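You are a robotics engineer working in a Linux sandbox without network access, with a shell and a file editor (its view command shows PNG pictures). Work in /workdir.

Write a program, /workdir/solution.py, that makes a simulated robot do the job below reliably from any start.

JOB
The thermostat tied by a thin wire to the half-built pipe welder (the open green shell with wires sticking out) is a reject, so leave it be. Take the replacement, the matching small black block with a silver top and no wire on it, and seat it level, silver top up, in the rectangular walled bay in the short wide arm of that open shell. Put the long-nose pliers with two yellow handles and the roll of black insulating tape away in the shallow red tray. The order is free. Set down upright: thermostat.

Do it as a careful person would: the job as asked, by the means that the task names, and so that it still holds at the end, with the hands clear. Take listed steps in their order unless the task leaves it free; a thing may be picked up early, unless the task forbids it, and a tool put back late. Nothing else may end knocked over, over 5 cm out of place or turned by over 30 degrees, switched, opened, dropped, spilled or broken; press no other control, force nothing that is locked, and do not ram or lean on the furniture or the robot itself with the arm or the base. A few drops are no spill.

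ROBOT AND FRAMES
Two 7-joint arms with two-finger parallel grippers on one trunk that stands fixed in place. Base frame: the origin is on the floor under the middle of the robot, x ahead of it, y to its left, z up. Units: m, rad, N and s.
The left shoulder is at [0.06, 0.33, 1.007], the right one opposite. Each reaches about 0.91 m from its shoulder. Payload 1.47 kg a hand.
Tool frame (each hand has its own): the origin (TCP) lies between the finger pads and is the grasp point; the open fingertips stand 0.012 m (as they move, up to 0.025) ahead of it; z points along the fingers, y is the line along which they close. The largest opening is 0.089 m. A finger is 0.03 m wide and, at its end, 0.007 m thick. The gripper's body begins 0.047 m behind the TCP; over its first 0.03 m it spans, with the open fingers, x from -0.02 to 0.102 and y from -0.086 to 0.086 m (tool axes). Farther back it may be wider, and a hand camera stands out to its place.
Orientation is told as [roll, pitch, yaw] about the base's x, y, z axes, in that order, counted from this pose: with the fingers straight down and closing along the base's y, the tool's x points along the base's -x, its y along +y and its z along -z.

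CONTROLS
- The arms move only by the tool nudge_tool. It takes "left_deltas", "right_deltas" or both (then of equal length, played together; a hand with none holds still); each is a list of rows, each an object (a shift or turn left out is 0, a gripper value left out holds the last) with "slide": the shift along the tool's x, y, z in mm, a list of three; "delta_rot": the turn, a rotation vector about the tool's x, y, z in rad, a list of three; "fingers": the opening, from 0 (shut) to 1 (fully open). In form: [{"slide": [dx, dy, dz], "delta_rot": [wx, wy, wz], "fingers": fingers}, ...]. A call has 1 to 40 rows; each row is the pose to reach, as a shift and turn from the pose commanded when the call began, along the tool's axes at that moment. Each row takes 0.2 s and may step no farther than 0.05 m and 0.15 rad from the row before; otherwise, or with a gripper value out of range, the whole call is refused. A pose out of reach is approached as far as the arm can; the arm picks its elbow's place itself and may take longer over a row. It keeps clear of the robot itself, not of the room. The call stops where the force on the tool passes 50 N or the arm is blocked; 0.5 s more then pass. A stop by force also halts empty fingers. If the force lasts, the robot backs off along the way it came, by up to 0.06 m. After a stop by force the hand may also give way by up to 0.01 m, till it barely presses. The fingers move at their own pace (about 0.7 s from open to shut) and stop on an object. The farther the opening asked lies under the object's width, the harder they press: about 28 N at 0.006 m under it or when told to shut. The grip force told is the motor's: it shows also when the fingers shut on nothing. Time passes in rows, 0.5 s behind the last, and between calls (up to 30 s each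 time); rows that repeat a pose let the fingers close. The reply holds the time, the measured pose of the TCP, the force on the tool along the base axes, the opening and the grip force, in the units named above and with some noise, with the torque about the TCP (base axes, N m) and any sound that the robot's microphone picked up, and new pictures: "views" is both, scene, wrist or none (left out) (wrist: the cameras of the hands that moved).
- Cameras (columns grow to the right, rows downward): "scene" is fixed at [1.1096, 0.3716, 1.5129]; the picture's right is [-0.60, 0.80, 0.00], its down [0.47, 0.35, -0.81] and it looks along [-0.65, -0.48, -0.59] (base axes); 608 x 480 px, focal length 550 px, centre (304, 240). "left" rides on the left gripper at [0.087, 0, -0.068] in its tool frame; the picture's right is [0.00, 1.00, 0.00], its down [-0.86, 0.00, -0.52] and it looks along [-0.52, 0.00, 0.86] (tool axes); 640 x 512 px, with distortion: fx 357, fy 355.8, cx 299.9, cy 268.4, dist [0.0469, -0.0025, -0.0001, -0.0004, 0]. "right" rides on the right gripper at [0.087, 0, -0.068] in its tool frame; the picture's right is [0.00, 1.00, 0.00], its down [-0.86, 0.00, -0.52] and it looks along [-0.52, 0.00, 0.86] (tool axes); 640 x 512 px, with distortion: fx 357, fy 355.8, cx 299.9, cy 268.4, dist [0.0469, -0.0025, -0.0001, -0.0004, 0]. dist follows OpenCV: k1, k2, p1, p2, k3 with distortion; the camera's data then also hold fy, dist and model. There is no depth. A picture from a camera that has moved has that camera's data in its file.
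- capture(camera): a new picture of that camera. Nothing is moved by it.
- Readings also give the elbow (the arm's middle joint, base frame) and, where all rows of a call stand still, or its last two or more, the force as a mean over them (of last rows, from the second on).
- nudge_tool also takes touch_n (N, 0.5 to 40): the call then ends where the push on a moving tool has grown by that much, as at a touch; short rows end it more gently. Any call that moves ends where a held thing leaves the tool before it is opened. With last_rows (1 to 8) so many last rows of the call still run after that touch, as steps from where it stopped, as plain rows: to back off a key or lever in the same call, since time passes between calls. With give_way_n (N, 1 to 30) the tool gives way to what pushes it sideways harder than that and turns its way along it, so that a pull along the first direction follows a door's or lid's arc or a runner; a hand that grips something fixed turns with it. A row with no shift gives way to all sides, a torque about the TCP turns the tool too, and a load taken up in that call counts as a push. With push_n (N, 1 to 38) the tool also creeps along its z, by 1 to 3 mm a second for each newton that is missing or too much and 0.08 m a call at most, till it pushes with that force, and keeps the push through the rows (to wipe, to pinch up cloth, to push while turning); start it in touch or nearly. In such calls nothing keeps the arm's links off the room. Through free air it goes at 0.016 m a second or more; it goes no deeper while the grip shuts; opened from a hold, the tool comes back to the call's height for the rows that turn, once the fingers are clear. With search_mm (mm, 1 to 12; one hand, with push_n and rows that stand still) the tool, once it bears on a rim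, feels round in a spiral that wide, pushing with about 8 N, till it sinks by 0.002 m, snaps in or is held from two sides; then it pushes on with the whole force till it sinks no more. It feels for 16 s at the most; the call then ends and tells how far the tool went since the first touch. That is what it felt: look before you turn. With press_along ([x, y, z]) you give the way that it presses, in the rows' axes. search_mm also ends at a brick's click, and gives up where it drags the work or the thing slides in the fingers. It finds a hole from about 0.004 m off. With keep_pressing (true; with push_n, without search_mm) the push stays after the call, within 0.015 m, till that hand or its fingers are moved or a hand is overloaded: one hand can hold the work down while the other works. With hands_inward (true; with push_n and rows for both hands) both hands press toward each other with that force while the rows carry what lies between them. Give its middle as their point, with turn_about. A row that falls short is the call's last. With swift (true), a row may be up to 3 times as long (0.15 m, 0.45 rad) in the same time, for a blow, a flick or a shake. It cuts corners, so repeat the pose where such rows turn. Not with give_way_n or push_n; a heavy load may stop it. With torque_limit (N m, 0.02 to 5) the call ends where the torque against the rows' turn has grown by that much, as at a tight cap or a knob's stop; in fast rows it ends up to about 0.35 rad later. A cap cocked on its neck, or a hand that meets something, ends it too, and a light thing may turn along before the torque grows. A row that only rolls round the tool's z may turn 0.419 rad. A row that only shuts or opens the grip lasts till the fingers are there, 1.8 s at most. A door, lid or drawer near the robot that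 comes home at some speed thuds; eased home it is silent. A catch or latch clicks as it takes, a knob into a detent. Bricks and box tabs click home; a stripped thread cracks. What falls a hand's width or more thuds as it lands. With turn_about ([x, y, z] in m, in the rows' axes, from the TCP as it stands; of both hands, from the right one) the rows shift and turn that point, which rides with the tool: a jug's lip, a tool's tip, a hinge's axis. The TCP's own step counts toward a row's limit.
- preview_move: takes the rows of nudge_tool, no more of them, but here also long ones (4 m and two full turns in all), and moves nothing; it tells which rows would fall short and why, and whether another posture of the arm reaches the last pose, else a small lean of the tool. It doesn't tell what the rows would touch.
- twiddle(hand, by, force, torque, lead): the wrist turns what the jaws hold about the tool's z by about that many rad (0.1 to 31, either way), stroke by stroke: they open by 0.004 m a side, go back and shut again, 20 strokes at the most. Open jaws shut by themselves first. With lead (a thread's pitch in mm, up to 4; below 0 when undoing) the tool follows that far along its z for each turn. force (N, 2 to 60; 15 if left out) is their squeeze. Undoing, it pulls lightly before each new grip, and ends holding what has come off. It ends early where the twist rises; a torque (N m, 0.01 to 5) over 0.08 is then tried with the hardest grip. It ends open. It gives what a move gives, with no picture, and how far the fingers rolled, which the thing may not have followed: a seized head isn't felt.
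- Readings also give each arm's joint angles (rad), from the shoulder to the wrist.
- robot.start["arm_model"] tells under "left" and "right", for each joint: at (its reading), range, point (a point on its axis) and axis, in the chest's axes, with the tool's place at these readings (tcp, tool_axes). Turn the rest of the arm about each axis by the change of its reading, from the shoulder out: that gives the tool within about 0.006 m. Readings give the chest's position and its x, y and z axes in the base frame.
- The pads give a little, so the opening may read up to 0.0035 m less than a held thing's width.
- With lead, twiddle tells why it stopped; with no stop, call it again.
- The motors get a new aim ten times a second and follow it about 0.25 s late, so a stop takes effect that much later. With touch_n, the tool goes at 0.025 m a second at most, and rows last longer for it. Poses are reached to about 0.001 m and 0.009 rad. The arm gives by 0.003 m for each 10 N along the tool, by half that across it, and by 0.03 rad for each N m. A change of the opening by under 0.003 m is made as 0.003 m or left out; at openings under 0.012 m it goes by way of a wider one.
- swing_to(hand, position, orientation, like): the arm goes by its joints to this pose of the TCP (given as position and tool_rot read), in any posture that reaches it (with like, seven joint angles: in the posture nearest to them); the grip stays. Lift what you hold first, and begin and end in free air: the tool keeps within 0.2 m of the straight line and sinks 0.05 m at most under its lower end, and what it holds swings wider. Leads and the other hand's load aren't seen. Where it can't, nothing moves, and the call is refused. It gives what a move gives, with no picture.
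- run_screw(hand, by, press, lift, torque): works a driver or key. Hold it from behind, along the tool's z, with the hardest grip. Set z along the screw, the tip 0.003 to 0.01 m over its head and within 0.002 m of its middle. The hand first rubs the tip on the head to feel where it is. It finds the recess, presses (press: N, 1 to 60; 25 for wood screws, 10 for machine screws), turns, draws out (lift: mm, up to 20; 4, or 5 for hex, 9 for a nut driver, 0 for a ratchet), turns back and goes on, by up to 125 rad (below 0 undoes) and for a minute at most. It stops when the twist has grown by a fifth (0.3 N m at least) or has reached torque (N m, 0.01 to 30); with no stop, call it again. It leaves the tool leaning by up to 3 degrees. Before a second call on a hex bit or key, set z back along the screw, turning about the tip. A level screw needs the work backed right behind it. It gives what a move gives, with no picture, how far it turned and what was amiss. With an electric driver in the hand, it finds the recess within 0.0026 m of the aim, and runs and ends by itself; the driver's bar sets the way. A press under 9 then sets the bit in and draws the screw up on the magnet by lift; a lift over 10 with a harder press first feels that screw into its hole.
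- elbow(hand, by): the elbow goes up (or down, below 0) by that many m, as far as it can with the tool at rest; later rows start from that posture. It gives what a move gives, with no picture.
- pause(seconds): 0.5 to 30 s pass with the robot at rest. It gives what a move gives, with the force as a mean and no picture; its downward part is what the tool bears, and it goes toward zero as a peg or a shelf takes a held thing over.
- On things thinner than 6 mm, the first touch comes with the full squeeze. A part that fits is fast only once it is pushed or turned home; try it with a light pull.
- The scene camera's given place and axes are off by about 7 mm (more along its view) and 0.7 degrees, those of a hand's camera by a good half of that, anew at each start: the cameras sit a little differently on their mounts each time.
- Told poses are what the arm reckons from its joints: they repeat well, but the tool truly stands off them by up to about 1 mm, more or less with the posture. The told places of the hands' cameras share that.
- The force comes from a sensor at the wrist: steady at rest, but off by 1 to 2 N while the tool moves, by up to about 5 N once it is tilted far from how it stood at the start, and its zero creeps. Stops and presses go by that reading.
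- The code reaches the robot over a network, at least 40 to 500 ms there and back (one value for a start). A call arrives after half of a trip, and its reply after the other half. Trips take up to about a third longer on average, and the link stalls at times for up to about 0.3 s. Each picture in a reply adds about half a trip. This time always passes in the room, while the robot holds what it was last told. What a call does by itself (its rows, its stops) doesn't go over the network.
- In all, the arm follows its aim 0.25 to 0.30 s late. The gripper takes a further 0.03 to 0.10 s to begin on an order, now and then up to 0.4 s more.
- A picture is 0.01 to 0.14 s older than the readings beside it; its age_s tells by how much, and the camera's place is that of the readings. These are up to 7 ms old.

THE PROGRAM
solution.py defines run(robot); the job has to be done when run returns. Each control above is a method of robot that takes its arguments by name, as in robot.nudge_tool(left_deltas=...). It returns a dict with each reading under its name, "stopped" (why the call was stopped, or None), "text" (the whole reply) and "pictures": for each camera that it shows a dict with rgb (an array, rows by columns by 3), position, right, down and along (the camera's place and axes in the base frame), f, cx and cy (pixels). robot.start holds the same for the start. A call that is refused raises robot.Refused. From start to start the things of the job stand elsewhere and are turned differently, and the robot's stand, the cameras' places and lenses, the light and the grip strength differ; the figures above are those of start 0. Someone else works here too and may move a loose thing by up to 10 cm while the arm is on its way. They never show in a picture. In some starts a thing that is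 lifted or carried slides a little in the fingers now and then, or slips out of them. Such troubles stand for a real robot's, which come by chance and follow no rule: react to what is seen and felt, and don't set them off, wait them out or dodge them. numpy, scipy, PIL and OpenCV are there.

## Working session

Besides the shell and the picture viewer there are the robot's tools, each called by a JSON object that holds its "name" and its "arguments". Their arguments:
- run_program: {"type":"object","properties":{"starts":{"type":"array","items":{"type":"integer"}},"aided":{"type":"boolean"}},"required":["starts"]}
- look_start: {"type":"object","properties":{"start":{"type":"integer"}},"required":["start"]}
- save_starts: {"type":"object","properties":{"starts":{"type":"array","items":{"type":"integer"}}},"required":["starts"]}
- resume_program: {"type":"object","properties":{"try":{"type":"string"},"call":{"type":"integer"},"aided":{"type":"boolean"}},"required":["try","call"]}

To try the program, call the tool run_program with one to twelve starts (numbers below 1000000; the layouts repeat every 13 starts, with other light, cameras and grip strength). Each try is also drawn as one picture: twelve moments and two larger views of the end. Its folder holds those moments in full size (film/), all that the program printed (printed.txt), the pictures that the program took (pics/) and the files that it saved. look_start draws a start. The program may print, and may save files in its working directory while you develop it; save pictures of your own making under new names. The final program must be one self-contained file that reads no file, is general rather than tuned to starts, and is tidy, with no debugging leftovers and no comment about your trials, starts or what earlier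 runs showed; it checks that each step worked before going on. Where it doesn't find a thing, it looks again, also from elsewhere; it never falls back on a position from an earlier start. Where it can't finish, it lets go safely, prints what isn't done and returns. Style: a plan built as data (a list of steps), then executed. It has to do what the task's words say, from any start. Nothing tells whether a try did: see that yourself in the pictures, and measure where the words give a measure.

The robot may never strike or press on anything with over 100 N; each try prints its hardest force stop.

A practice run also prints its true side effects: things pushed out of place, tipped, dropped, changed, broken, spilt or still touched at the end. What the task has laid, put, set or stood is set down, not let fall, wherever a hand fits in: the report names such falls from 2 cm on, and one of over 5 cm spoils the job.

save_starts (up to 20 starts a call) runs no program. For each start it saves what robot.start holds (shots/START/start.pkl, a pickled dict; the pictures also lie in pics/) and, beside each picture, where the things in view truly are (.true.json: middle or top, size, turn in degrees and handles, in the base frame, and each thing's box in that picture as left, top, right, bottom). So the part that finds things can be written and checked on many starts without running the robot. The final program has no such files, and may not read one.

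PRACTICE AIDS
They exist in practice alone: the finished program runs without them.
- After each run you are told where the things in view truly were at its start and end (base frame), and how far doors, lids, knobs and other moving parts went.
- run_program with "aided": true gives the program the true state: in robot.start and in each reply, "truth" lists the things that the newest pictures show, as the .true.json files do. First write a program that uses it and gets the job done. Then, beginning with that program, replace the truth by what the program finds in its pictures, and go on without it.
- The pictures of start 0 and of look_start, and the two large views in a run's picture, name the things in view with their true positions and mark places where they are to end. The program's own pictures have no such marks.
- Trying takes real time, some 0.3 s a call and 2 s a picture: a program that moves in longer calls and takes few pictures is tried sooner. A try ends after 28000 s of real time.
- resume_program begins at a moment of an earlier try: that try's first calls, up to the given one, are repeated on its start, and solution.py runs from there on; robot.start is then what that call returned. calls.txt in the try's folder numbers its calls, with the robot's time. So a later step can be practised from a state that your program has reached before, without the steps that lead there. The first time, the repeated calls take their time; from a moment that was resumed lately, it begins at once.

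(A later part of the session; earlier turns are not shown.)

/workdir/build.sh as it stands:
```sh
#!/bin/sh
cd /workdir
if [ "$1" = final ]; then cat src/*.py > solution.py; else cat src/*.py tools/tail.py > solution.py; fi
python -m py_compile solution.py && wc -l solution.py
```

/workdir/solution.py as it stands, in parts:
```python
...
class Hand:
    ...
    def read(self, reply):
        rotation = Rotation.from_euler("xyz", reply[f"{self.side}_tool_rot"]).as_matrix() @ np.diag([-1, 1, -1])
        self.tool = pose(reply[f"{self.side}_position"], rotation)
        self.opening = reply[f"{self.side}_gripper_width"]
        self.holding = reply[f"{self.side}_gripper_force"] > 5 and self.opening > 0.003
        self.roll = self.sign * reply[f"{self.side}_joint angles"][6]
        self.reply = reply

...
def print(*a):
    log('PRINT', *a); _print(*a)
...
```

```bash
cd /workdir; cat src/30_things.py src/35_tumbled.py
```

```text
# ---------------------------------------------------------------- the things (sizes in mm)

def box_outline(eye, half_x, half_y, low, top, corner, spacing):
    """The silhouette of a box from `eye`: the lower edge of the sides that face it."""
    edges = []
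    for outward, depth, span in (((1, 0), half_x, half_y), ((0, 1), half_y, half_x)):
        for normal in (np.array(outward), -np.array(outward)):
            along = normal[::-1] * (span - corner)
            height = low if normal @ eye[:2] > depth else top
            edges.append(line((*(normal * depth - along), height), (*(normal * depth + along), height),
                              (*normal, 0), FALL, spacing))
    return np.vstack(edges)


def block(from_x, to_x, from_y, to_y):
    return [(from_x, from_y), (to_x, from_y), (to_x, to_y), (from_x, to_y), (from_x, from_y)]


def rectangle(half_x, half_y):
    return block(-half_x, half_x, -half_y, half_y)


def arc(radius, start=0.0, end=2 * np.pi):
    return [radius * bearing(angle)[:2] for angle in np.linspace(start, end, 25)]


def mirrored(points):
    return [(x, -y) for x, y in points]


def flat(polyline, height=0):
    """A polyline in mm as points in m."""
    return np.c_[polyline, np.full(len(polyline), height)] * MM


def spaced(polyline, count):
    """Evenly spaced points along a polyline."""
    way = np.r_[0, np.cumsum(np.linalg.norm(np.diff(polyline, axis=0), axis=1))]
    stops = (np.arange(count) + 0.5) / count * way[-1]
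    return np.array([np.interp(stops, way, column) for column in np.transpose(polyline)]).T


def thermostat_outline(eye):
    return np.vstack([box_outline(eye, 14.4, 11.3, 14.5, 17, 1.0, 1.2), circle(0, 0, 30, 2.4, STEP, 12)])


HELD_THERMOSTAT = np.vstack([
    line((14.3, -10, 16.8), (14.3, 10, 16.8), (1, 0, 0), RIDGE, 0.8), line((13, -9, 0), (13, 9, 0), (1, 0, 0), STEP),
    *[line((13, side * 10.8, 2), (13, side * 10.8, 11), (0, side, 0), STEP) for side in (1, -1)],
    circle(0, 0, 30.7, 2.8, STEP, 20)])


def shell_outline(_):
    """Rims, ribs and bosses of the open shell; the origin lies under the middle of the bay."""
    along_x = [line((start, y, 21.8), (end, y, 21.8), (0, 1, 0), RIDGE)
               for start, end, y in ((-38, 3, 20.05), (-38, 7, -20.05))]
    along_y = [line((x, start, z), (x, end, z), (1, 0, 0), RIDGE) for x, start, end, z in (
        (-42.1, -10, 10, 21.8), (54.7, -17, -5, 21.8), (12.2, -30, -60, 21.5), (44, -30, -60, 21.5),
        (13.7, -8, 12, 10.4), (-13.7, -8, 12, 10.4))]
    bosses = [circle(x, y, 21.3, 2.3, RIDGE, 10) for x, y in ((-36.2, 14.4), (-37.1, -14.5), (49.6, 0.1))]
    return np.vstack(along_x + along_y + bosses)


HEATER = block(3, 60, 23, 125)              # the shell's wrapped heating plate, black and silver like a thermostat
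HANDLE = [(-28, 9.3), (-40, 12.5), (-50, 14.2), (-60, 15.3), (-70, 15.7), (-80, 15.6), (-90, 15), (-102, 13.5)]
PLIERS_SIDE = [(-108, 13), (-100, 18), (-90, 21.5), (-70, 23.5), (-50, 20.5), (-30, 14), (-22, 14), (-20, 9.5),
               (-3, 8.7), (20, 6), (60, 1.5)]
PLIERS_EDGE = PLIERS_SIDE + mirrored(PLIERS_SIDE)[::-1]


def pliers_outline(_, squeeze=0.0):
    """The yellow of the handles, each turned inward by `squeeze`; the origin lies under the pivot."""
    outer = [(-40, 16.6, 9.5), (-60, 18.7, 9.5), (-72, 19, 9.5), (-82, 18.5, 9.5), (-92, 17, 9), (-106, 13.5, 7)]
    inner = [(-29, 5.6, 7), (-40, 9, 7), (-50, 11.2, 7), (-62, 12.4, 7), (-72, 12.4, 7), (-82, 11.5, 7)]
    edges = np.vstack([line(a, b, (0, outward, 0), FALL, 3.5)[:-1]
                       for path, outward in ((outer, 1), (inner, -1)) for a, b in zip(path, path[1:])]
                      + [line((-21.3, 5, 9), (-21.3, 11, 9), (1, 0, 0), FALL, 1.0),
                         line((-28, 13, 6), (-35, 16.2, 6), (0, 1, 0), FALL, 2.0)])
    edges[:, :9] = (edges[:, :9].reshape(-1, 3) @ turn(squeeze * UP).T).reshape(-1, 9)
    return np.vstack([edges, edges * ([1, -1, 1] * 3 + [1])])


def tape_outline(_):
    return circle(0, 0, 19, 19, RIDGE, 48)


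def tray_outline(eye):
    return box_outline(eye, 65.8, 85.9, 1, 29, 8, 4.0)


@dataclass(eq=False)
class Kind:
    """How a thing looks, and what room it takes."""
    name: str
    period: float           # turn after which it looks the same; 0 for a round thing
    patches: list           # (colour, polyline) that make up its top view
    level: float            # height of that top view
    cell: float             # and its grain
    slack: tuple            # how far a match of the top view may be off: mm, rad
    outline: object         # eye -> edges for the fine fit
    channel: str            # in which channel those edges show
    contrast: float         # how strongly at least
    blend: float            # and over what width
    loose: tuple            # how far it may stand off the bench: m, rad
    solids: list            # (polygon, height)
    held: object = None     # its edges as they show between the fingers


THERMOSTAT = Kind(
    name="thermostat", period=np.pi, level=17, cell=2.0, slack=(5, 1.5),
    patches=[("steel", rectangle(11, 8)), ("not steel", rectangle(20, 17)[:3]), ("not steel", rectangle(20, 17)[2:])],
    outline=thermostat_outline, channel="steel", contrast=8, blend=1.5, loose=(0.0005, 0.005),
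    solids=[(rectangle(16.5, 11.3), 17), (arc(5), 30)], held=HELD_THERMOSTAT)
SHELL = Kind(
    name="shell", period=2 * np.pi, level=20, cell=4.0, slack=(16, 0.15),
    patches=[("green", [(-5, -14), (-36, -14), (-36, 26), (-5, 26)]), ("green", [(20, -30), (22, -135)]),
             ("green", [(38, -30), (36, -135)]), ("not green", [(-38, -33), (0, -33), (2, -130)]),
             ("not green", [(68, 20), (68, -33), (56, -130)]), ("not green", [(-54, -18), (-54, 25)]),
             ("not green", [(15, 42), (50, 42)])],
    outline=shell_outline, channel="green", contrast=4, blend=1.8, loose=(0.0005, 0.003),
    solids=[(block(-43, 11, -21, -19.3), 22), (block(-43, 5, 19.3, 38), 22), (block(-43, -41, -21, 21), 22),
            (block(11, 45, -150, -19.3), 26), (block(36, 57, -20, 20), 26), (HEATER, 42)])
PLIERS = Kind(
    name="pair of pliers", period=2 * np.pi, level=8, cell=2.5, slack=(10, 0.06),
    patches=[("yellow", HANDLE), ("yellow", mirrored(HANDLE)), ("not yellow", [(-45, 0), (-105, 0)]),
             ("not yellow", [(-15, 8), (10, 8), (10, -8), (-15, -8)]), ("steel", [(0, 0), (35, 0)])],
    outline=pliers_outline, channel="yellow", contrast=15, blend=3.0, loose=(0.0005, 0.008),
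    solids=[(PLIERS_EDGE, 11)], held=pliers_outline(None, 0.122) + 0.002 * np.eye(10)[0])
TAPE = Kind(
    name="tape", period=0.0, level=19, cell=1.5, slack=(4, 0.0),
    patches=[(colour, arc(radius, k * np.pi / 2, (k + 1) * np.pi / 2))
             for k in range(4) for colour, radius in (("card", 19), ("black", 26))],
    outline=tape_outline, channel="grey", contrast=15, blend=3.0, loose=(0.001, 0.05),
    solids=[(arc(31), 19)], held=tape_outline(None))
TRAY = Kind(
    name="tray", period=np.pi, level=30, cell=4.0, slack=(10, 0.12),
    patches=[(colour, rectangle(65 + grow, 85 + grow)[k:k + 2])
             for k in range(4) for colour, grow in (("red", -8), ("not red", 14))],
    outline=tray_outline, channel="red", contrast=12, blend=4.0, loose=(0.004, 0.04),
    solids=[(wall, 30) for side in (1, -1)
            for wall in (block(62 * side, 65 * side, -85, 85), block(-65, 65, 82 * side, 85 * side))])


# ---------------------------------------------------------------- finding things in a picture

class Grid:
    """A square raster over the bench."""

    def __init__(self, centre, half, cell):
        self.cell, self.count = cell, 2 * int(np.ceil(half / cell)) + 1
        self.corner = np.asarray(centre[:2]) - cell * (self.count // 2)

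    def blank(self):
        return np.zeros((self.count, self.count), np.float32)

    def points(self, height):
        x, y = np.meshgrid(*(self.corner[:, None] + self.cell * np.arange(self.count)))
        return np.stack([x, y, np.full(x.shape, height)], axis=-1)

    def cells(self, points):
        return (points[..., :2] - self.corner) / self.cell

    def drawn(self, corners):
        """A polygon as a mask."""
        return cv2.fillPoly(self.blank(), [np.round(16 * self.cells(corners)).astype(np.int32)], 1, shift=4)


@dataclass(eq=False)
class Sighting:
    pose: np.ndarray
    likeness: float         # how well the colours match, 0 to 1
    support: float          # share of the outline that lies on edges

    @property
    def quality(self):
        return self.likeness * self.support


def likely_places(view, kind, centre, radius, count):
    """The best matches of a thing's top view within `radius`: pairs of pose and likeness."""
    patches = [(colour, spaced(polyline, 10) / kind.cell) for colour, polyline in kind.patches]
    rim = int(max(np.linalg.norm(spots, axis=1).max() for _, spots in patches)) + 1
    grid = Grid(centre, radius + rim * kind.cell * MM, kind.cell * MM)
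    points = grid.points(BENCH + kind.level * MM)
    pixels, size = view.pixels(points), grid.count - 2 * rim
    clear = sample(view.clear, pixels)
    unseen = {colour: 0.7 if "not" in colour else 0.3 for colour, _ in patches}
    maps = {colour: blur(clear * sample(view.colour(colour), pixels) + (1 - clear) * guess, 0.5)
            for colour, guess in unseen.items()}
    yaws = np.linspace(0, kind.period, max(1, round(kind.period * rim / 2.5)), endpoint=False)
    scores = np.ones((len(yaws), size, size), np.float32)
    for score, yaw in zip(scores, yaws):
        for colour, spots in patches:
            offsets = np.round(spots @ turn(yaw * UP)[:2, :2].T).astype(int) + rim
            score *= sum(maps[colour][y:y + size, x:x + size] for x, y in offsets) / len(offsets)
    points = points[rim:-rim, rim:-rim]
    best = scores.max(axis=0) ** (1 / len(patches)) * (np.linalg.norm(points[..., :2] - centre[:2], axis=-1) <= radius)
    places = []
    while len(places) < count and best.max() > max([0.45] + [likeness - 0.2 for _, likeness in places]):
        row, column = np.unravel_index(best.argmax(), best.shape)
        yaw = yaws[scores[:, row, column].argmax()]
        places.append((flat_pose(*points[row, column, :2], BENCH, yaw), best[row, column]))
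        cv2.circle(best, (int(column), int(row)), round(0.025 / grid.cell), 0, -1)
    return places


def shots_of(views, kind, where, origin=(0, 0, 0)):
    """For each view: the channel in which a thing shows, and its outline from there, counted from `origin`."""
    return [(view, view.channel(kind.channel), counted_from(kind.outline(moved(inverse(where), view.eye) / MM), origin))
            for view in views]


def counted_from(outline, origin):
    return outline - np.r_[origin, np.zeros(7)]


def rough_fits(shots, kind, poses):
    coarse = [(view, blur(image, 1.0), outline[::2]) for view, image, outline in shots]
    return ranked(coarse, poses, 3 * kind.contrast, kind.blend * MM)


def fine_fit(shots, kind, start, prior, spread, least=0.7):
    width = kind.blend * shots[0][0].scale(start[:3, 3])
    reaches = np.round(np.geomspace(max(3, width), 2, 3)).astype(int)
    return fit_outline(shots, start, prior, spread, reaches, kind.contrast, max(1.5, width), least)


def fit_thing(view, kind, start, slack=None, least=0.7):
    """Fit a thing's outline near a pose in which it would rest; gives its pose and the support."""
    shots = shots_of([view], kind, start)
    (shift, swing), step = slack or kind.slack, min(kind.blend, 2.5) * 0.8 * MM
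    count = int(np.ceil(swing * np.linalg.norm(shots[0][2][:, :2], axis=1).max() / step)) if kind.period else 0
    turns = np.outer(np.arange(-count, count + 1) * swing / max(count, 1), UP)
    start = rough_fits(shots, kind, poses_around(start, (shift * MM, shift * MM, 0), step, turns))[0]
    height, lean = kind.loose
    spread, ray = (0.01, 0.01, height, lean, lean, 0.2 if kind.period else 1e-4), view.eye - start[:3, 3]
    propped = [shifted(start, rise * ray / ray[2]) for rise in np.arange(0, 2.5 * height, 0.004)]
    return max((fine_fit(shots_of([view], kind, where), kind, where, start, spread, least) for where in propped),
               key=lambda fit: fit[1])


def fit_aslant(views, kind, level):
    """Fit a thing that may rest on something, at any slant; `level` is its pose as the first view suggests it."""
    middle = kind.outline(UP)[:, :3].mean(axis=0)
    centre, shots = level @ pose(middle), shots_of(views, kind, level, middle)
    ray = views[0].eye - centre[:3, 3]
    heights = np.array([shifted(centre, height * ray / ray[2]) for height in np.arange(-0.02, 0.04, 0.002)])
    spread = np.array([0.003, 0.003, 0.003, 0.25, 0.25, 0.2 if kind.period else 1e-4])
    fits = []
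    for slant in product(np.linspace(-0.6, 0.6, 9), np.linspace(-0.6, 0.6, 9), [0]):
        if np.linalg.norm(slant) < 0.63:
            start = rough_fits(shots, kind, heights @ pose(rotation=turn(slant)))[0]
            fits.append(fine_fit(shots_of(views, kind, start @ pose(-middle), middle), kind, start, start, spread))
    where, support = max(fits, key=lambda fit: fit[1] - 0.1 * tilt(fit[0]))
    return where @ pose(-middle), support


def fit_held(view, kind, expected, pads):
    """Fit a thing in the fingers, which may have slid down and turned about `pads` (in its own frame)."""
    shots, prior = [(view, view.channel(kind.channel), counted_from(kind.held, pads))], expected @ pose(pads)
    turns = np.outer(np.arange(-0.6, 0.61, 0.05), (0, 1, 0))
    slid = rough_fits(shots, kind, poses_around(prior @ pose(-0.01 * UP), (0, 0, 0.012), MM, turns))[0]
    fits = [fine_fit(shots, kind, start, prior, (0.0003, 0.0007, 0.005, 0.005, pitch, 0.05))
            for start, pitch in ((prior, 0.03), (slid, 0.15))]
    where, support = fits[1] if fits[1][1] > fits[0][1] + 0.1 else fits[0]
    return where @ pose(-pads), support


def sightings(view, kind, centre, radius, count, settled):
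    """Everything like that thing within `radius` of `centre`, the best first."""
    found = []
    for start, likeness in likely_places(view, kind, np.asarray(centre), radius, count):
        where, support = fit_thing(view, kind, settled(start))
        found.append(Sighting(where, likeness, support))
    return sorted(found, key=lambda sighting: -sighting.quality)


def wire_strength(view, where):
    """How brightly the best thin line shows that leads away from a thermostat."""
    grey = np.log(view.channel("grey") + 8)
    ridges = blur(cv2.morphologyEx(grey, cv2.MORPH_TOPHAT, np.ones((5, 5), np.uint8)), 0.6)
    rays = np.array([bearing(angle) for angle in np.linspace(0, 2 * np.pi, 360, endpoint=False)])
    points = np.arange(0.022, 0.04, 0.0005)[:, None, None] * rays + 0.016 * UP
    best = np.full(len(rays), np.inf)
    for ring in sample(ridges, view.pixels(moved(where, points))):
        best = np.minimum(np.max([np.roll(best, step) for step in (-1, 0, 1)], axis=0), ring)
    return best.max()


# ---------------------------------------------------------------- finding a thing that has tumbled

def loft(colour, rings):
    """Patches of a surface through rings of points (mm): the colour, their middles and their areas as vectors."""
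    rings = np.array(rings) * MM
    first, second, third, fourth = rings[:-1, :-1], rings[:-1, 1:], rings[1:, 1:], rings[1:, :-1]
    return (colour, (first + second + third + fourth).reshape(-1, 3) / 4,
            np.cross(third - first, fourth - second).reshape(-1, 3) / 2)


def stack(colour, edge, *levels):
    """An upright surface with a given edge, scaled and lifted by each of the levels."""
    return loft(colour, [np.c_[scale * np.array(edge), np.full(len(edge), height)] for scale, height in levels])


def rod(colour, sections, start, end, count):
    """A part of the surface of a rod along x, from its sections: x, y, half width, half height."""
    angles = np.linspace(start, end, count + 1)
    return loft(colour, [np.c_[np.full(count + 1, x), y + wide * np.cos(angles), 4.5 + high * np.sin(angles)]
                         for x, y, wide, high in spaced(sections, 18)])


BLOCK_EDGE = np.linspace(rectangle(13, 10.8)[:-1], rectangle(13, 10.8)[1:], 7, axis=1).reshape(-1, 2)
BLOCK_CORNER = np.array([(15, 8.8), (11, 12.8)])
HANDLE_SECTIONS = np.array([(-110, 13, 0.5, 0.5), (-100, 14.8, 3, 3), (-90, 16.3, 4.8, 4.6), (-72, 18, 5.5, 5),
                            (-60, 17.3, 5.3, 5), (-48, 15.3, 4.8, 4.6), (-30, 9.8, 4.5, 4.5), (-19, 8.5, 5, 5)])
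SKINS = {
    THERMOSTAT: [stack("black", BLOCK_EDGE, *[(scale, 0) for scale in (0, 0.4, 0.7)],
                       *[(1, height) for height in np.linspace(0, 13.5, 5)]),
                 stack("steel", BLOCK_EDGE * (1.11, 1.05), (1, 13.5), (1, 17)),
                 stack("mirror", BLOCK_EDGE * (1.11, 1.05), (1, 17), (0.6, 17), (0.2, 17)),
                 stack("edge", BLOCK_EDGE, (0.85, -2), (1.15, 2)),
                 stack("edge", BLOCK_EDGE * (1.11, 1.05), (1.15, 15), (0.85, 19)),
                 *[stack("edge", BLOCK_CORNER[::x * y] * (x, y), *[(1, z) for z in (0, 4.5, 9, 13.5)])
                   for x, y in product((1, -1), repeat=2)],
                 stack("steel", arc(2.9)[::3], (1, 17), (1, 22), (1, 27), (1, 31), (0, 31))],
    TAPE: [stack("black", arc(1), (20.5, 0), (24, 0), (28, 0), (31, 0), (31, 4), (31, 9.5), (31, 15), (31, 19),
                 (28, 19), (24, 19), (20.5, 19)),
           stack("card", arc(1), (17.5, 0), (20.5, 0)), stack("card", arc(1), (20.5, 19), (17.5, 19)),
           stack("edge", arc(1), (29, -2), (33, 2)), stack("edge", arc(1), (33, 17), (29, 21))],
    PLIERS: [rod(colour, HANDLE_SECTIONS * (1, side, 1, 1), start + turned, end + turned, count)
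             for side, turned in ((1, 0), (-1, np.pi))
             for colour, start, end, count in (("yellow", 1.1, 2 * np.pi - 1.1, 5), ("black", -1.1, 1.1, 3))]
    + [rod("metal", [(-22, 0, 9.5, 4), (-3, 0, 8.7, 4.5), (20, 0, 6, 3.5), (62, 0, 1.5, 1.2)], 0, 2 * np.pi, 6)]}
STEEPEST = {THERMOSTAT: 2.5, TAPE: 1.7, PLIERS: 1.7}      # tape and pliers look the same either way up


def skin_points(kind):
    return np.vstack([middles for _, middles, _ in SKINS[kind]])


def evidence(view, colour, width):
    """How far each pixel speaks for (1) or against (-1) a surface of that colour that is narrower than `width`."""
    dull, backdrop = view.colour("not vivid"), np.maximum(view.colour("bench"), view.colour("vivid"))
    if colour == "edge":
        slopes = np.hypot(*np.gradient(np.log(blur(view.rgb, 1.0) + 15), axis=(0, 1))).max(axis=-1)
        return (2 * ramp(slopes, 0.015, 0.05) - 1) * dull * view.clear
    match = dull * {
        "black": lambda: np.maximum(view.colour("black") * (1 - 0.4 * view.colour("steel")), 0.5 * view.colour("dark")),
        "metal": lambda: 0.5 * (1 - backdrop),
        "mirror": lambda: 0.3 + 0.4 * view.colour("steel")}.get(colour, lambda: view.colour(colour))()
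    match = match * ramp(cv2.blur(match, (width, width)), 0.8, 0.4)
    return (match - backdrop * (1 - match)) * view.clear


def skin_match(views, maps, kind, poses):
    """For each pose, the evidence summed over what the views would show of the thing; and how much that is."""
    total, shown = 0, 0
    for view, images in zip(views, maps):
        eyes = placed(inverse(poses), view.eye[None])[:, 0]
        distances = np.linalg.norm(eyes, axis=1, keepdims=True)
        for colour, middles, areas in SKINS[kind]:
            seen = np.maximum(eyes @ areas.T - np.sum(middles * areas, axis=1), 0) / distances
            total = total + np.sum(seen * sample(images[colour], view.pixels(placed(poses, middles))), axis=1)
            shown = shown + seen.sum(axis=1)
    return total, shown


def fit_tumbled(views, kind, grid, chance):
    """Find a thing in any attitude by its colours in several views; gives its pose and how well they match.

    `chance` says for each cell of the grid how likely the thing is to lie there. Many poses are
    drawn; the better ones are varied at random, by less and less.
    """
    random, points, spots = np.random.default_rng(0), skin_points(kind), grid.points(BENCH + 0.015)
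    middle = pose(points.mean(axis=0))
    points = points - middle[:3, 3]
    levers = np.sqrt(np.sum(points.var(axis=0)) - points.var(axis=0))
    width = int(2 * np.ptp(points, axis=0).max() / MM * views[0].scale(spots.mean(axis=(0, 1))))
    sharp = [{colour: evidence(view, colour, width) for colour, _, _ in SKINS[kind]} for view in views]
    main_colour = SKINS[kind][0][0]
    signs = np.min([sample(images[main_colour], view.pixels(spots)) for view, images in zip(views, sharp)], axis=0)
    odds = (chance * blur(signs.clip(0), 0.6 * levers.max() / grid.cell) ** 3 + 1e-12).ravel()
    poses = pose(random.choice(spots.reshape(-1, 3), 4000, p=odds / odds.sum()),
                 Rotation.random(4000, random_state=0).as_matrix())[None]
    for step, count in zip(np.geomspace(0.006, 0.0003, 16), np.geomspace(60, 2, 16).astype(int)):
        maps = [{colour: blur(image, max(0.7, 500 * step)) for colour, image in images.items()} for images in sharp]
        lowest = poses[..., 2, 3] + np.min(poses[..., 2, :3] @ points.T, axis=-1)
        poses[..., 2, 3] += lowest.clip(BENCH - 0.001, BENCH + 0.03) - lowest
        totals = skin_match(views, maps, kind, poses.reshape(-1, 4, 4) @ inverse(middle))[0].reshape(poses.shape[:2])
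        totals *= sample(chance, grid.cells(poses[..., :3, 3])) * (poses[..., 2, 2] > np.cos(STEEPEST[kind]))
        best = poses[totals.argmax(axis=0), np.arange(poses.shape[1])][np.argsort(-totals.max(axis=0))[:count]]
        changes = random.normal(size=(1000 // count, count, 6)) * step * np.r_[1, 1, 1, 1 / levers]
        changes[0] = 0
        poses = best @ pose(changes[..., :3], turn(changes[..., 3:].reshape(-1, 3)).reshape(-1, count, 3, 3))
    where = best[0] @ inverse(middle)
    total, shown = skin_match(views, sharp, kind, where[None])
    return where, total[0] / shown[0]
```

```bash
cd /workdir; cat src/40_calibration.py src/50_hand.py
```

```text
# ---------------------------------------------------------------- where a hand camera really sits

def finger_outline(opening):
    """The edges of both dark fingers as their own camera sees them, in the tool frame."""
    tip, half, edges = fingertip(opening) / MM, opening / 2 / MM, []
    for side in (1, -1):
        for start, end, outward, spacing in (
                ((16.0, 3, -3.0), (16.0, 5.5, -3.0), (0, 0, 1), 0.35),
                ((10, 0, -2.45), (-10, 0, -2.45), (0, -1, 0), 1.5),
                ((-14, 0, -6), (-14, 0, -28), (0, -1, 0), 1.5),
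                ((16.6, 6.8, -3), (16.6, 6.8, -11), (0, 1, 0), 1.0),
                ((8.6, 13.8, -13), (8.6, 13.8, -30), (0, 1, 0), 1.5),
                ((8.6, 9, -9.8), (8.6, 10.5, -9.8), (0, 0, 1), 0.35)):
            ends = (np.array([start, end]) + (0, half, tip)) * (1, side, 1)
            edges.append(line(*ends, np.multiply(outward, (1, side, 1)), RISE, spacing))
    return np.vstack(edges)


def camera_mount(picture, opening):
    """The camera's pose on the tool, found from the fingers in its picture; and the fit's support."""
    view, outline = View(picture, np.eye(4), bench_rgb=np.ones(3)), finger_outline(opening)
    image = view.channel("grey")
    start = ranked([(view, blur(image, 1.5), outline)], poses_around(view.tool, (0.009,) * 3, 0.0012), 15, 0.0006)[0]
    spread = [0.007] * 3 + [0.008] * 3
    seeming, support = fit_outline([(view, image, outline)], start, view.tool, spread, (6, 4, 3, 2), 6)
    return inverse(seeming) @ CAMERA_ON_TOOL, support


# ---------------------------------------------------------------- moving a hand

FINGERS_DOWN = np.diag([1.0, -1.0, -1.0])
WRIST_BACK, WRIST_OFFSET, LONGEST_STRETCH = 0.247, 0.076, 0.638
SAFE_HEIGHT = BENCH + 0.10                  # an empty hand travels with its TCP this high or higher
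STIRRING, PATIENCE = 0.001, 20              # share of a picture that changes when things move; looks to wait for
SIGHT = np.array([-np.sin(0.3), 0, np.cos(0.3)])        # a ray of the hand camera well clear of the fingers


def tool_rotation(facing, lean=0.0):
    """Fingers down with the camera on the `facing` side, then swung toward that side by `lean`."""
    return turn(facing * UP) @ FINGERS_DOWN @ turn((0, lean, 0))


def facing_and_lean(rotation):
    """Splits a tool's turn into the side its camera is on and a tilt about a level axis."""
    axis = np.cross(-UP, rotation[:, 2])
    lean = unit(axis) * np.arctan2(np.linalg.norm(axis), -rotation[2, 2])
    return heading(turn(-lean) @ rotation), lean


class Hand:
    def __init__(self, robot, side):
        self.robot, self.side, self.sign = robot, side, 1 if side == "left" else -1
        self.shoulder = np.array([0.06, 0.33 * self.sign, 1.007])
        self.rest = pose((0.40, 0.45 * self.sign, 1.08), tool_rotation(0.0))
        self.mount, self.mount_support, self.bench_rgb = CAMERA_ON_TOOL, 0.0, None
        self.read(robot.start)
        self.aim = self.tool

    def read(self, reply):
        rotation = Rotation.from_euler("xyz", reply[f"{self.side}_tool_rot"]).as_matrix() @ np.diag([-1, 1, -1])
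        self.tool = pose(reply[f"{self.side}_position"], rotation)
        self.opening = reply[f"{self.side}_gripper_width"]
        self.holding = reply[f"{self.side}_gripper_force"] > 5 and self.opening > 0.003
        self.roll = self.sign * reply[f"{self.side}_joint angles"][6]
        self.reply = reply

    def nudge(self, rows, **options):
        try:
            self.read(self.robot.nudge_tool(**{f"{self.side}_deltas": rows}, **options))
        except self.robot.Refused as refusal:
            raise Trouble(f"the {self.side} arm refused: {refusal}") from refusal

    def azimuth(self, point):
        return np.arctan2(point[1] - self.shoulder[1], point[0] - self.shoulder[0])

    def strain(self, tools):
        """The cost of reaching these tool poses: infinite past the arm's length or the wrist's stop."""
        back = np.einsum("...ji,...j->...i", tools[..., :3, :3], self.shoulder - tools[..., :3, 3])
        stretch = np.hypot(back[..., 2] + WRIST_BACK, np.hypot(back[..., 0], back[..., 1]) - WRIST_OFFSET)
        roll = np.abs(np.arctan2(back[..., 1], -back[..., 0]))
        cost = 2 * ramp(stretch, 0.60, LONGEST_STRETCH) + 0.1 * roll ** 2
        return np.where((stretch < LONGEST_STRETCH) & (roll < 2.35), cost, np.inf)

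    def between(self, start, goal, shares, roll=0.0):
        """Poses on the way from start to goal, turning the way round that the wrist allows."""
        ends = []
        for tool, near in ((start, roll), (goal, 0.0)):
            facing, lean = facing_and_lean(tool[:3, :3])
            middle = self.azimuth(tool[:3, 3]) + near
            ends.append(np.r_[tool[:3, 3], middle + wrapped(facing - middle), lean])
        return np.array([pose(point[:3], turn(point[4:]) @ tool_rotation(point[3]))
                         for point in ends[0] + np.outer(shares, ends[1] - ends[0])])

    def rows(self, start, goal, pace, roll):
        """Poses of evenly spaced rows, at most `pace` apart and turning no faster than fits that."""
        step = difference(*self.between(start, goal, (0, 0.01), roll))
        swing = min(0.13, 0.02 + 4 * pace)
        count = int(100 * max(np.linalg.norm(step[:3]) / pace, np.linalg.norm(step[3:]) / swing)) + 1
        return list(self.between(start, goal, np.arange(1, count + 1) / count, roll))

    def move(self, *goals, pace=0.04, opening=None, touch=None, picture=False):
        """Go through the goals in straight lines. With `touch` (N), gives whether it met something."""
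        path = self.rows(self.aim, goals[0], pace, self.roll)
        for start, goal in zip(goals, goals[1:]):
            path += self.rows(start, goal, pace, 0.0)
        path += path[-1:] if picture else []
        while path:
            part, path = path[:40], path[40:]
            steps = [difference(self.aim, tool) for tool in part]
            rows = [{"slide": (step[:3] / MM).tolist(), "delta_rot": step[3:].tolist()} for step in steps]
            if opening is not None:
                rows[0]["fingers"] = min(opening / FULL_OPENING, 1.0)
            options = {"touch_n": touch} if touch else {}
            if picture and not path:
                options["views"] = "wrist"
            self.nudge(rows, **options)
            miss, stopped = difference(part[-1], self.tool), self.reply["stopped"]
            self.aim = self.tool
            if stopped and touch and "force" in stopped:
                return True
            if stopped or np.linalg.norm(miss[:3]) > 0.006:
                raise Trouble(f"the {self.side} arm {stopped or 'did not get there'}")
            self.aim = nudged(part[-1], 0.35 * miss)        # readings scatter around the pose commanded
        return False

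    def grip(self, opening):
        self.nudge([{"fingers": min(opening / FULL_OPENING, 1.0)}])
        if self.reply["stopped"]:
            self.aim = self.tool

    def drag(self, shift, force):
        """Keep pressing on what lies under the fingertips, and draw it along."""
        slides = np.outer(np.linspace(0, 1, 24), shift @ self.aim[:3, :3] / MM)
        self.nudge([{"slide": slide.tolist()} for slide in slides], push_n=force)
        self.aim = self.tool

    def rise(self):
        """Take the hand straight up from among the things."""
        if self.aim[2, 3] < SAFE_HEIGHT - 0.02:
            self.move(shifted(self.aim, (SAFE_HEIGHT - 0.015 - self.aim[2, 3]) * UP), pace=0.015)

    def travel(self, goal, **options):
        """Take the empty hand up, across and down to a pose."""
        self.rise()
        drop = min(SAFE_HEIGHT, self.aim[2, 3]) - goal[2, 3]
        self.move(*([shifted(goal, drop * UP)] if drop > 0 else []), goal, **options)

    def park(self):
        if apart(self.aim, self.rest) > 0.02:
            self.travel(self.rest)

    def view(self, fingers=False):
        """What the hand's camera shows now, with or without the part where the fingers are."""
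        picture = self.reply["pictures"].get(self.side) or self.robot.capture(camera=self.side)["pictures"][self.side]
        view = View(picture, self.tool, self.mount, None if fingers else self.opening, self.bench_rgb)
        self.bench_rgb = view.bench_rgb
        return view

    def wait_for_rest(self):
        """Hold still until nothing moves in the camera's picture, or patience ends."""
        view = self.view()
        for _ in range(PATIENCE):
            self.read(self.robot.pause(seconds=4))
            view, earlier = self.view(), view
            if view.change(earlier) < STIRRING:
                break

    def look(self, target, distance, lean=0.28):
        """Look at a point from about that far, as nearly and as steeply from above as the arm allows."""
        facing = self.azimuth(target)
        for short, farther, more in product(np.arange(0, 1, 0.1), (0, 0.08, 0.2), np.arange(0, 0.6, 0.06)):
            rotation, aim = tool_rotation(facing, lean + more), target - short * bearing(facing)
            tool = pose(aim - rotation @ (CAMERA_ON_TOOL[:3, 3] + (distance + farther) * SIGHT), rotation)
            if self.strain(tool) < 1.0:
                break
        self.travel(tool, opening=0.036, picture=True)
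        if self.mount_support < 0.75:
            mount, support = camera_mount(self.reply["pictures"][self.side], self.opening)
            if support > max(0.55, self.mount_support):
                self.mount, self.mount_support = mount, support
        return self.view()

    def look_aside(self, shift):
        """Look again after a shift to that side or the opposite one, whichever is nearer to the shoulder."""
        self.move(shifted(self.aim, np.copysign(1, shift @ (self.shoulder - self.aim[:3, 3])) * shift), picture=True)
        return self.view()
```

```bash
cd /workdir; ./build.sh final; python - <<'E'
import ast,re,collections
s=open('solution.py').read(); t=ast.parse(s)
defs=set()
for n in ast.walk(t):
    if isinstance(n,(ast.FunctionDef,ast.ClassDef)): defs.add(n.name)
    if isinstance(n,ast.Name) and isinstance(n.ctx,ast.Store): defs.add(n.id)
    if isinstance(n,ast.Attribute) and isinstance(n.ctx,ast.Store): defs.add(n.attr)
    if isinstance(n,ast.alias): defs.add(n.asname or n.name)
loads=collections.Counter()
for n in ast.walk(t):
    if isinstance(n,ast.Name) and isinstance(n.ctx,ast.Load): loads[n.id]+=1
    if isinstance(n,ast.Attribute) and isinstance(n.ctx,ast.Load): loads[n.attr]+=1
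print('never read:',sorted(d for d in defs if not loads[d]))
# per-function unused args/locals
for f in ast.walk(t):
    if isinstance(f,ast.FunctionDef):
        st={n.id for n in ast.walk(f) if isinstance(n,ast.Name) and isinstance(n.ctx,ast.Store)}|{a.arg for a in f.args.args}
        ld={n.id for n in ast.walk(f) if isinstance(n,ast.Name) and isinstance(n.ctx,ast.Load)}
        u=st-ld-{'_','self'}
        if u: print(f.name,u)
print(max(len(l) for l in s.splitlines()), re.findall(r'open\(|truth|pickle|imwrite|start \d',s))
E
```

```text
1668 solution.py
never read: ['_', 'run', 'score']
likely_places {'score'}
gauge {'known', 'place'}
places {'hand', 'room', 'kind'}
places {'hand'}
chances {'kind'}
120 []
```

{"name": "run_program", "arguments": {"starts": [417,419,420,421,424,426,427,428,429,431,435,436]}}

```text
start 417: the program ran to its end; ended at 307 s after 99 calls; force stops 0; side effects: none; picture: runs/043_start417/film.png
truly, at the start (base frame, m): spare thermostat middle [0.586, -0.013, 0.815], turned 55.0 degrees; thermostat bay of the half-built welder top [0.582, 0.229, 0.802], turned -73.0 degrees; long-nose pliers middle [0.642, -0.078, 0.805], turned -178.0 degrees; thermostat tray middle [0.8, -0.188, 0.818], turned -1.0 degrees; insulating tape middle [0.721, -0.316, 0.813], turned 125.0 degrees; cord brown core middle [0.611, 0.207, 0.822]; black lamp link middle [0.605, 0.231, 0.813]; short red lamp lead middle [0.615, 0.247, 0.826]; short lead sleeve middle [0.619, 0.255, 0.829], turned -23.0 degrees; half-built pipe welder middle [0.589, 0.222, 0.82], turned -73.0 degrees; long red lamp lead middle [0.652, 0.216, 0.825]; cord blue core middle [0.659, 0.197, 0.823]; rubber band middle [0.591, 0.295, 0.822]; splice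 sleeve middle [0.668, 0.213, 0.827], turned -23.0 degrees; cord grommet middle [0.666, 0.106, 0.808], turned -76.0 degrees; bubble wrap middle [0.588, 0.322, 0.82], its own corners [[0.592, 0.369, 0.817], [0.612, 0.295, 0.827], [0.63, 0.283, 0.826], [0.6, 0.365, 0.809]], 44% lying open
truly, at the end (base frame, m): spare thermostat middle [0.581, 0.228, 0.817], turned -76.0 degrees; thermostat bay of the half-built welder top [0.582, 0.229, 0.802], turned -73.0 degrees; long-nose pliers middle [0.802, -0.184, 0.814], turned -118.0 degrees; thermostat tray middle [0.8, -0.189, 0.818], turned -1.0 degrees; insulating tape middle [0.785, -0.148, 0.815], turned 123.0 degrees; bubble wrap middle [0.594, 0.496, 0.813], its own corners [[0.598, 0.451, 0.819], [0.562, 0.519, 0.822], [0.555, 0.514, 0.808], [0.592, 0.451, 0.808]], 39% lying open; wrapped heating plate middle [0.595, 0.504, 0.811], turned 118.0 degrees; taped sheet of dot stickers middle [0.537, 0.41, 0.768], its own corners [[0.527, 0.43, 0.748], [0.527, 0.39, 0.748], [0.548, 0.39, 0.788], [0.548, 0.43, 0.788]], 53% lying open; bubble wrap middle [0.588, 0.322, 0.82], its own corners [[0.592, 0.369, 0.817], [0.612, 0.295, 0.827], [0.63, 0.283, 0.826], [0.6, 0.365, 0.809]], 44% lying open; steel stand foot middle [0.622, 0.423, 0.809], turned -63.0 degrees; rubber band middle [0.591, 0.295, 0.822]; wide sleeve middle [0.643, 0.394, 0.801], turned -33.0 degrees; half-built pipe welder middle [0.589, 0.222, 0.82], turned -73.0 degrees; taped sheet of dot stickers middle [0.532, 0.305, 0.754], its own corners [[0.518, 0.34, 0.72], [0.518, 0.27, 0.72], [0.548, 0.27, 0.788], [0.548, 0.34, 0.788]], 46% lying open; flat heat sink middle [0.668, 0.458, 0.808], turned 36.0 degrees; short lead sleeve middle [0.619, 0.255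, 0.829], turned -23.0 degrees
truly, parts that move: long-nose pliers moving arm turns from 0 (shut) to -14 (open) degrees: 0 at the start, -14 to 0 on the way, 0 at the end; finished welder dial turns from 0 (shut) to 240 (open) degrees: 0 at the start, 0 to 0 on the way, 0 at the end
seat the spare thermostat in the shell's bay: the fingers did not close on the thermostat; looking again
put the long-nose pliers in the red tray: the pair of pliers is sliding out of the fingers; looking again
done: seat the spare thermostat in the shell's bay
done: put the insulating tape in the red tray
done: put the long-nose pliers in the red tray

start 419: the program ran to its end; ended at 391 s after 126 calls; force stops 0; side effects: none; picture: runs/043_start419/film.png
truly, at the start (base frame, m): spare thermostat middle [0.609, -0.002, 0.815], turned 71.0 degrees; thermostat bay of the half-built welder top [0.582, 0.229, 0.802], turned -73.0 degrees; long-nose pliers middle [0.642, -0.078, 0.805], turned -178.0 degrees; thermostat tray middle [0.768, -0.172, 0.817], turned -91.0 degrees; insulating tape middle [0.629, -0.291, 0.809], turned 126.0 degrees; long-nose pliers moving arm middle [0.615, -0.1, 0.805], turned to 0.0 degrees (shut 0.0, open -14.0); cord brown core middle [0.611, 0.207, 0.822]; short red lamp lead middle [0.615, 0.247, 0.826]; half-built pipe welder middle [0.589, 0.222, 0.82], turned -73.0 degrees; short lead sleeve middle [0.619, 0.255, 0.829], turned -23.0 degrees; rubber band middle [0.591, 0.295, 0.822]; long red lamp lead middle [0.652, 0.216, 0.825]; cord blue core middle [0.659, 0.197, 0.823]; bubble wrap middle [0.588, 0.322, 0.82], its own corners [[0.592, 0.369, 0.817], [0.612, 0.295, 0.827], [0.63, 0.283, 0.826], [0.6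, 0.365, 0.809]], 44% lying open; splice sleeve middle [0.668, 0.213, 0.827], turned -23.0 degrees; finished welder flex middle [0.705, -0.346, 0.805]
truly, at the end (base frame, m): spare thermostat middle [0.581, 0.229, 0.817], turned 105.0 degrees; thermostat bay of the half-built welder top [0.582, 0.229, 0.802], turned -73.0 degrees; long-nose pliers middle [0.761, -0.146, 0.809], turned -146.0 degrees; thermostat tray middle [0.767, -0.161, 0.815], turned -85.0 degrees; insulating tape middle [0.801, -0.185, 0.813], turned 147.0 degrees; bubble wrap middle [0.594, 0.496, 0.813], its own corners [[0.598, 0.451, 0.819], [0.562, 0.519, 0.822], [0.555, 0.514, 0.808], [0.592, 0.451, 0.808]], 39% lying open; wrapped heating plate middle [0.595, 0.504, 0.811], turned 118.0 degrees; taped sheet of dot stickers middle [0.537, 0.41, 0.768], its own corners [[0.527, 0.43, 0.748], [0.527, 0.39, 0.748], [0.548, 0.39, 0.788], [0.548, 0.43, 0.788]], 53% lying open; bubble wrap middle [0.588, 0.322, 0.82], its own corners [[0.592, 0.369, 0.817], [0.612, 0.295, 0.827], [0.63, 0.283, 0.826], [0.6, 0.365, 0.809]], 44% lying open; steel stand foot middle [0.622, 0.423, 0.809], turned -63.0 degrees; rubber band middle [0.591, 0.295, 0.822]; half-built pipe welder middle [0.589, 0.222, 0.82], turned -73.0 degrees; flat heat sink middle [0.65, 0.535, 0.808], turned 45.0 degrees; taped sheet of dot stickers middle [0.532, 0.305, 0.754], its own corners [[0.518, 0.34, 0.72], [0.518, 0.27, 0.72], [0.548, 0.27, 0.788], [0.548, 0.34, 0.788]], 46% lying open; flat heat sink middle [0.668, 0.458, 0.808], turned 36.0 degrees; short lead sleeve middle [0.619, 0.255, 0.829], turned -23.0 degrees
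truly, parts that move: long-nose pliers moving arm turns from 0 (shut) to -14 (open) degrees: 0 at the start, -14 to 0 on the way, 0 at the end; finished welder dial turns from 0 (shut) to 240 (open) degrees: 0 at the start, 0 to 0 on the way, 0 at the end
seat the spare thermostat in the shell's bay: the fingers did not close on the thermostat; looking again
put the long-nose pliers in the red tray: the right arm stopped in row 10 (right hand): the held thing left the tool; the commanded pose is now the measured one; looking again
put the long-nose pliers in the red tray: the right arm stopped in row 6 (right hand): the held thing left the tool; the commanded pose is now the measured one; looking again
put the long-nose pliers in the red tray: the right arm stopped in row 5 (right hand): the held thing left the tool; the commanded pose is now the measured one; looking again
done: seat the spare thermostat in the shell's bay
done: put the insulating tape in the red tray
done: put the long-nose pliers in the red tray

start 420: the program ran to its end; ended at 225 s after 74 calls; force stops 0; side effects: none; picture: runs/043_start420/film.png
truly, at the start (base frame, m): spare thermostat middle [0.66, 0.03, 0.815], turned 73.0 degrees; thermostat bay of the half-built welder top [0.632, 0.279, 0.802], turned -73.0 degrees; long-nose pliers middle [0.692, -0.028, 0.805], turned -178.0 degrees; thermostat tray middle [0.818, -0.122, 0.817], turned -91.0 degrees; insulating tape middle [0.676, -0.203, 0.809], turned -59.0 degrees; cord brown core middle [0.661, 0.257, 0.822]; half-built pipe welder middle [0.639, 0.272, 0.82], turned -73.0 degrees; black lamp link middle [0.655, 0.281, 0.813]; short red lamp lead middle [0.664, 0.298, 0.826]; rubber band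 middle [0.641, 0.345, 0.822]; short lead sleeve middle [0.669, 0.305, 0.829], turned -23.0 degrees; bubble wrap middle [0.638, 0.372, 0.82], its own corners [[0.642, 0.419, 0.817], [0.662, 0.345, 0.827], [0.68, 0.333, 0.826], [0.65, 0.415, 0.809]], 44% lying open; taped sheet of dot stickers middle [0.582, 0.355, 0.754], its own corners [[0.568, 0.39, 0.72], [0.568, 0.32, 0.72], [0.598, 0.32, 0.788], [0.598, 0.39, 0.788]], 46% lying open; long red lamp lead middle [0.702, 0.266, 0.825]; cord blue core middle [0.709, 0.247, 0.823]; thermostat capillary middle [0.703, 0.313, 0.823]
truly, at the end (base frame, m): spare thermostat middle [0.631, 0.28, 0.817], turned 102.0 degrees; thermostat bay of the half-built welder top [0.632, 0.279, 0.802], turned -73.0 degrees; long-nose pliers middle [0.814, -0.102, 0.809], turned -153.0 degrees; thermostat tray middle [0.818, -0.122, 0.815], turned -91.0 degrees; insulating tape middle [0.863, -0.133, 0.813], turned -60.0 degrees; bubble wrap middle [0.638, 0.372, 0.82], its own corners [[0.642, 0.419, 0.817], [0.662, 0.345, 0.827], [0.68, 0.333, 0.826], [0.65, 0.415, 0.809]], 44% lying open; taped sheet of dot stickers middle [0.587, 0.461, 0.768], its own corners [[0.577, 0.481, 0.748], [0.577, 0.441, 0.748], [0.598, 0.441, 0.788], [0.598, 0.481, 0.788]], 53% lying open; rubber band middle [0.641, 0.345, 0.822]; bubble wrap middle [0.644, 0.547, 0.813], its own corners [[0.648, 0.501, 0.819], [0.612, 0.569, 0.822], [0.605, 0.564, 0.808], [0.642, 0.501, 0.808]], 39% lying open; steel stand foot middle [0.672, 0.473, 0.809], turned -63.0 degrees; taped sheet of dot stickers middle [0.582, 0.355, 0.754], its own corners [[0.568, 0.39, 0.72], [0.568, 0.32, 0.72], [0.598, 0.32, 0.788], [0.598, 0.39, 0.788]], 46% lying open; half-built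 pipe welder middle [0.639, 0.272, 0.82], turned -73.0 degrees; short lead sleeve middle [0.669, 0.305, 0.829], turned -23.0 degrees; short red lamp lead middle [0.664, 0.298, 0.826]; wide sleeve middle [0.693, 0.444, 0.801], turned -33.0 degrees; black lamp link middle [0.655, 0.281, 0.812]
truly, parts that move: long-nose pliers moving arm turns from 0 (shut) to -14 (open) degrees: 0 at the start, -14 to 0 on the way, 0 at the end; finished welder dial turns from 0 (shut) to 240 (open) degrees: 0 at the start, 0 to 0 on the way, 0 at the end
done: seat the spare thermostat in the shell's bay
done: put the insulating tape in the red tray
done: put the long-nose pliers in the red tray

start 421: the program ran to its end; ended at 392 s after 121 calls; force stops 0; side effects: none; picture: runs/043_start421/film.png
truly, at the start (base frame, m): spare thermostat middle [0.547, -0.008, 0.815], turned -51.0 degrees; thermostat bay of the half-built welder top [0.532, 0.229, 0.802], turned -73.0 degrees; long-nose pliers middle [0.592, -0.078, 0.805], turned -178.0 degrees; thermostat tray middle [0.718, -0.172, 0.817], turned -91.0 degrees; insulating tape middle [0.563, -0.238, 0.809], turned -92.0 degrees; long-nose pliers moving arm middle [0.565, -0.1, 0.805], turned to 0.0 degrees (shut 0.0, open -14.0); cord brown core middle [0.561, 0.207, 0.822]; black lamp link middle [0.555, 0.231, 0.813]; short red lamp lead middle [0.565, 0.247, 0.826]; short lead sleeve middle [0.569, 0.255, 0.829], turned -23.0 degrees; half-built pipe welder middle [0.539, 0.222, 0.82], turned -73.0 degrees; rubber band middle [0.541, 0.295, 0.822]; long red lamp lead middle [0.602, 0.216, 0.825]; cord blue core middle [0.609, 0.197, 0.823]; bubble wrap middle [0.538, 0.322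, 0.82], its own corners [[0.542, 0.369, 0.817], [0.562, 0.295, 0.827], [0.58, 0.283, 0.826], [0.55, 0.365, 0.809]], 44% lying open; splice sleeve middle [0.618, 0.213, 0.827], turned -23.0 degrees
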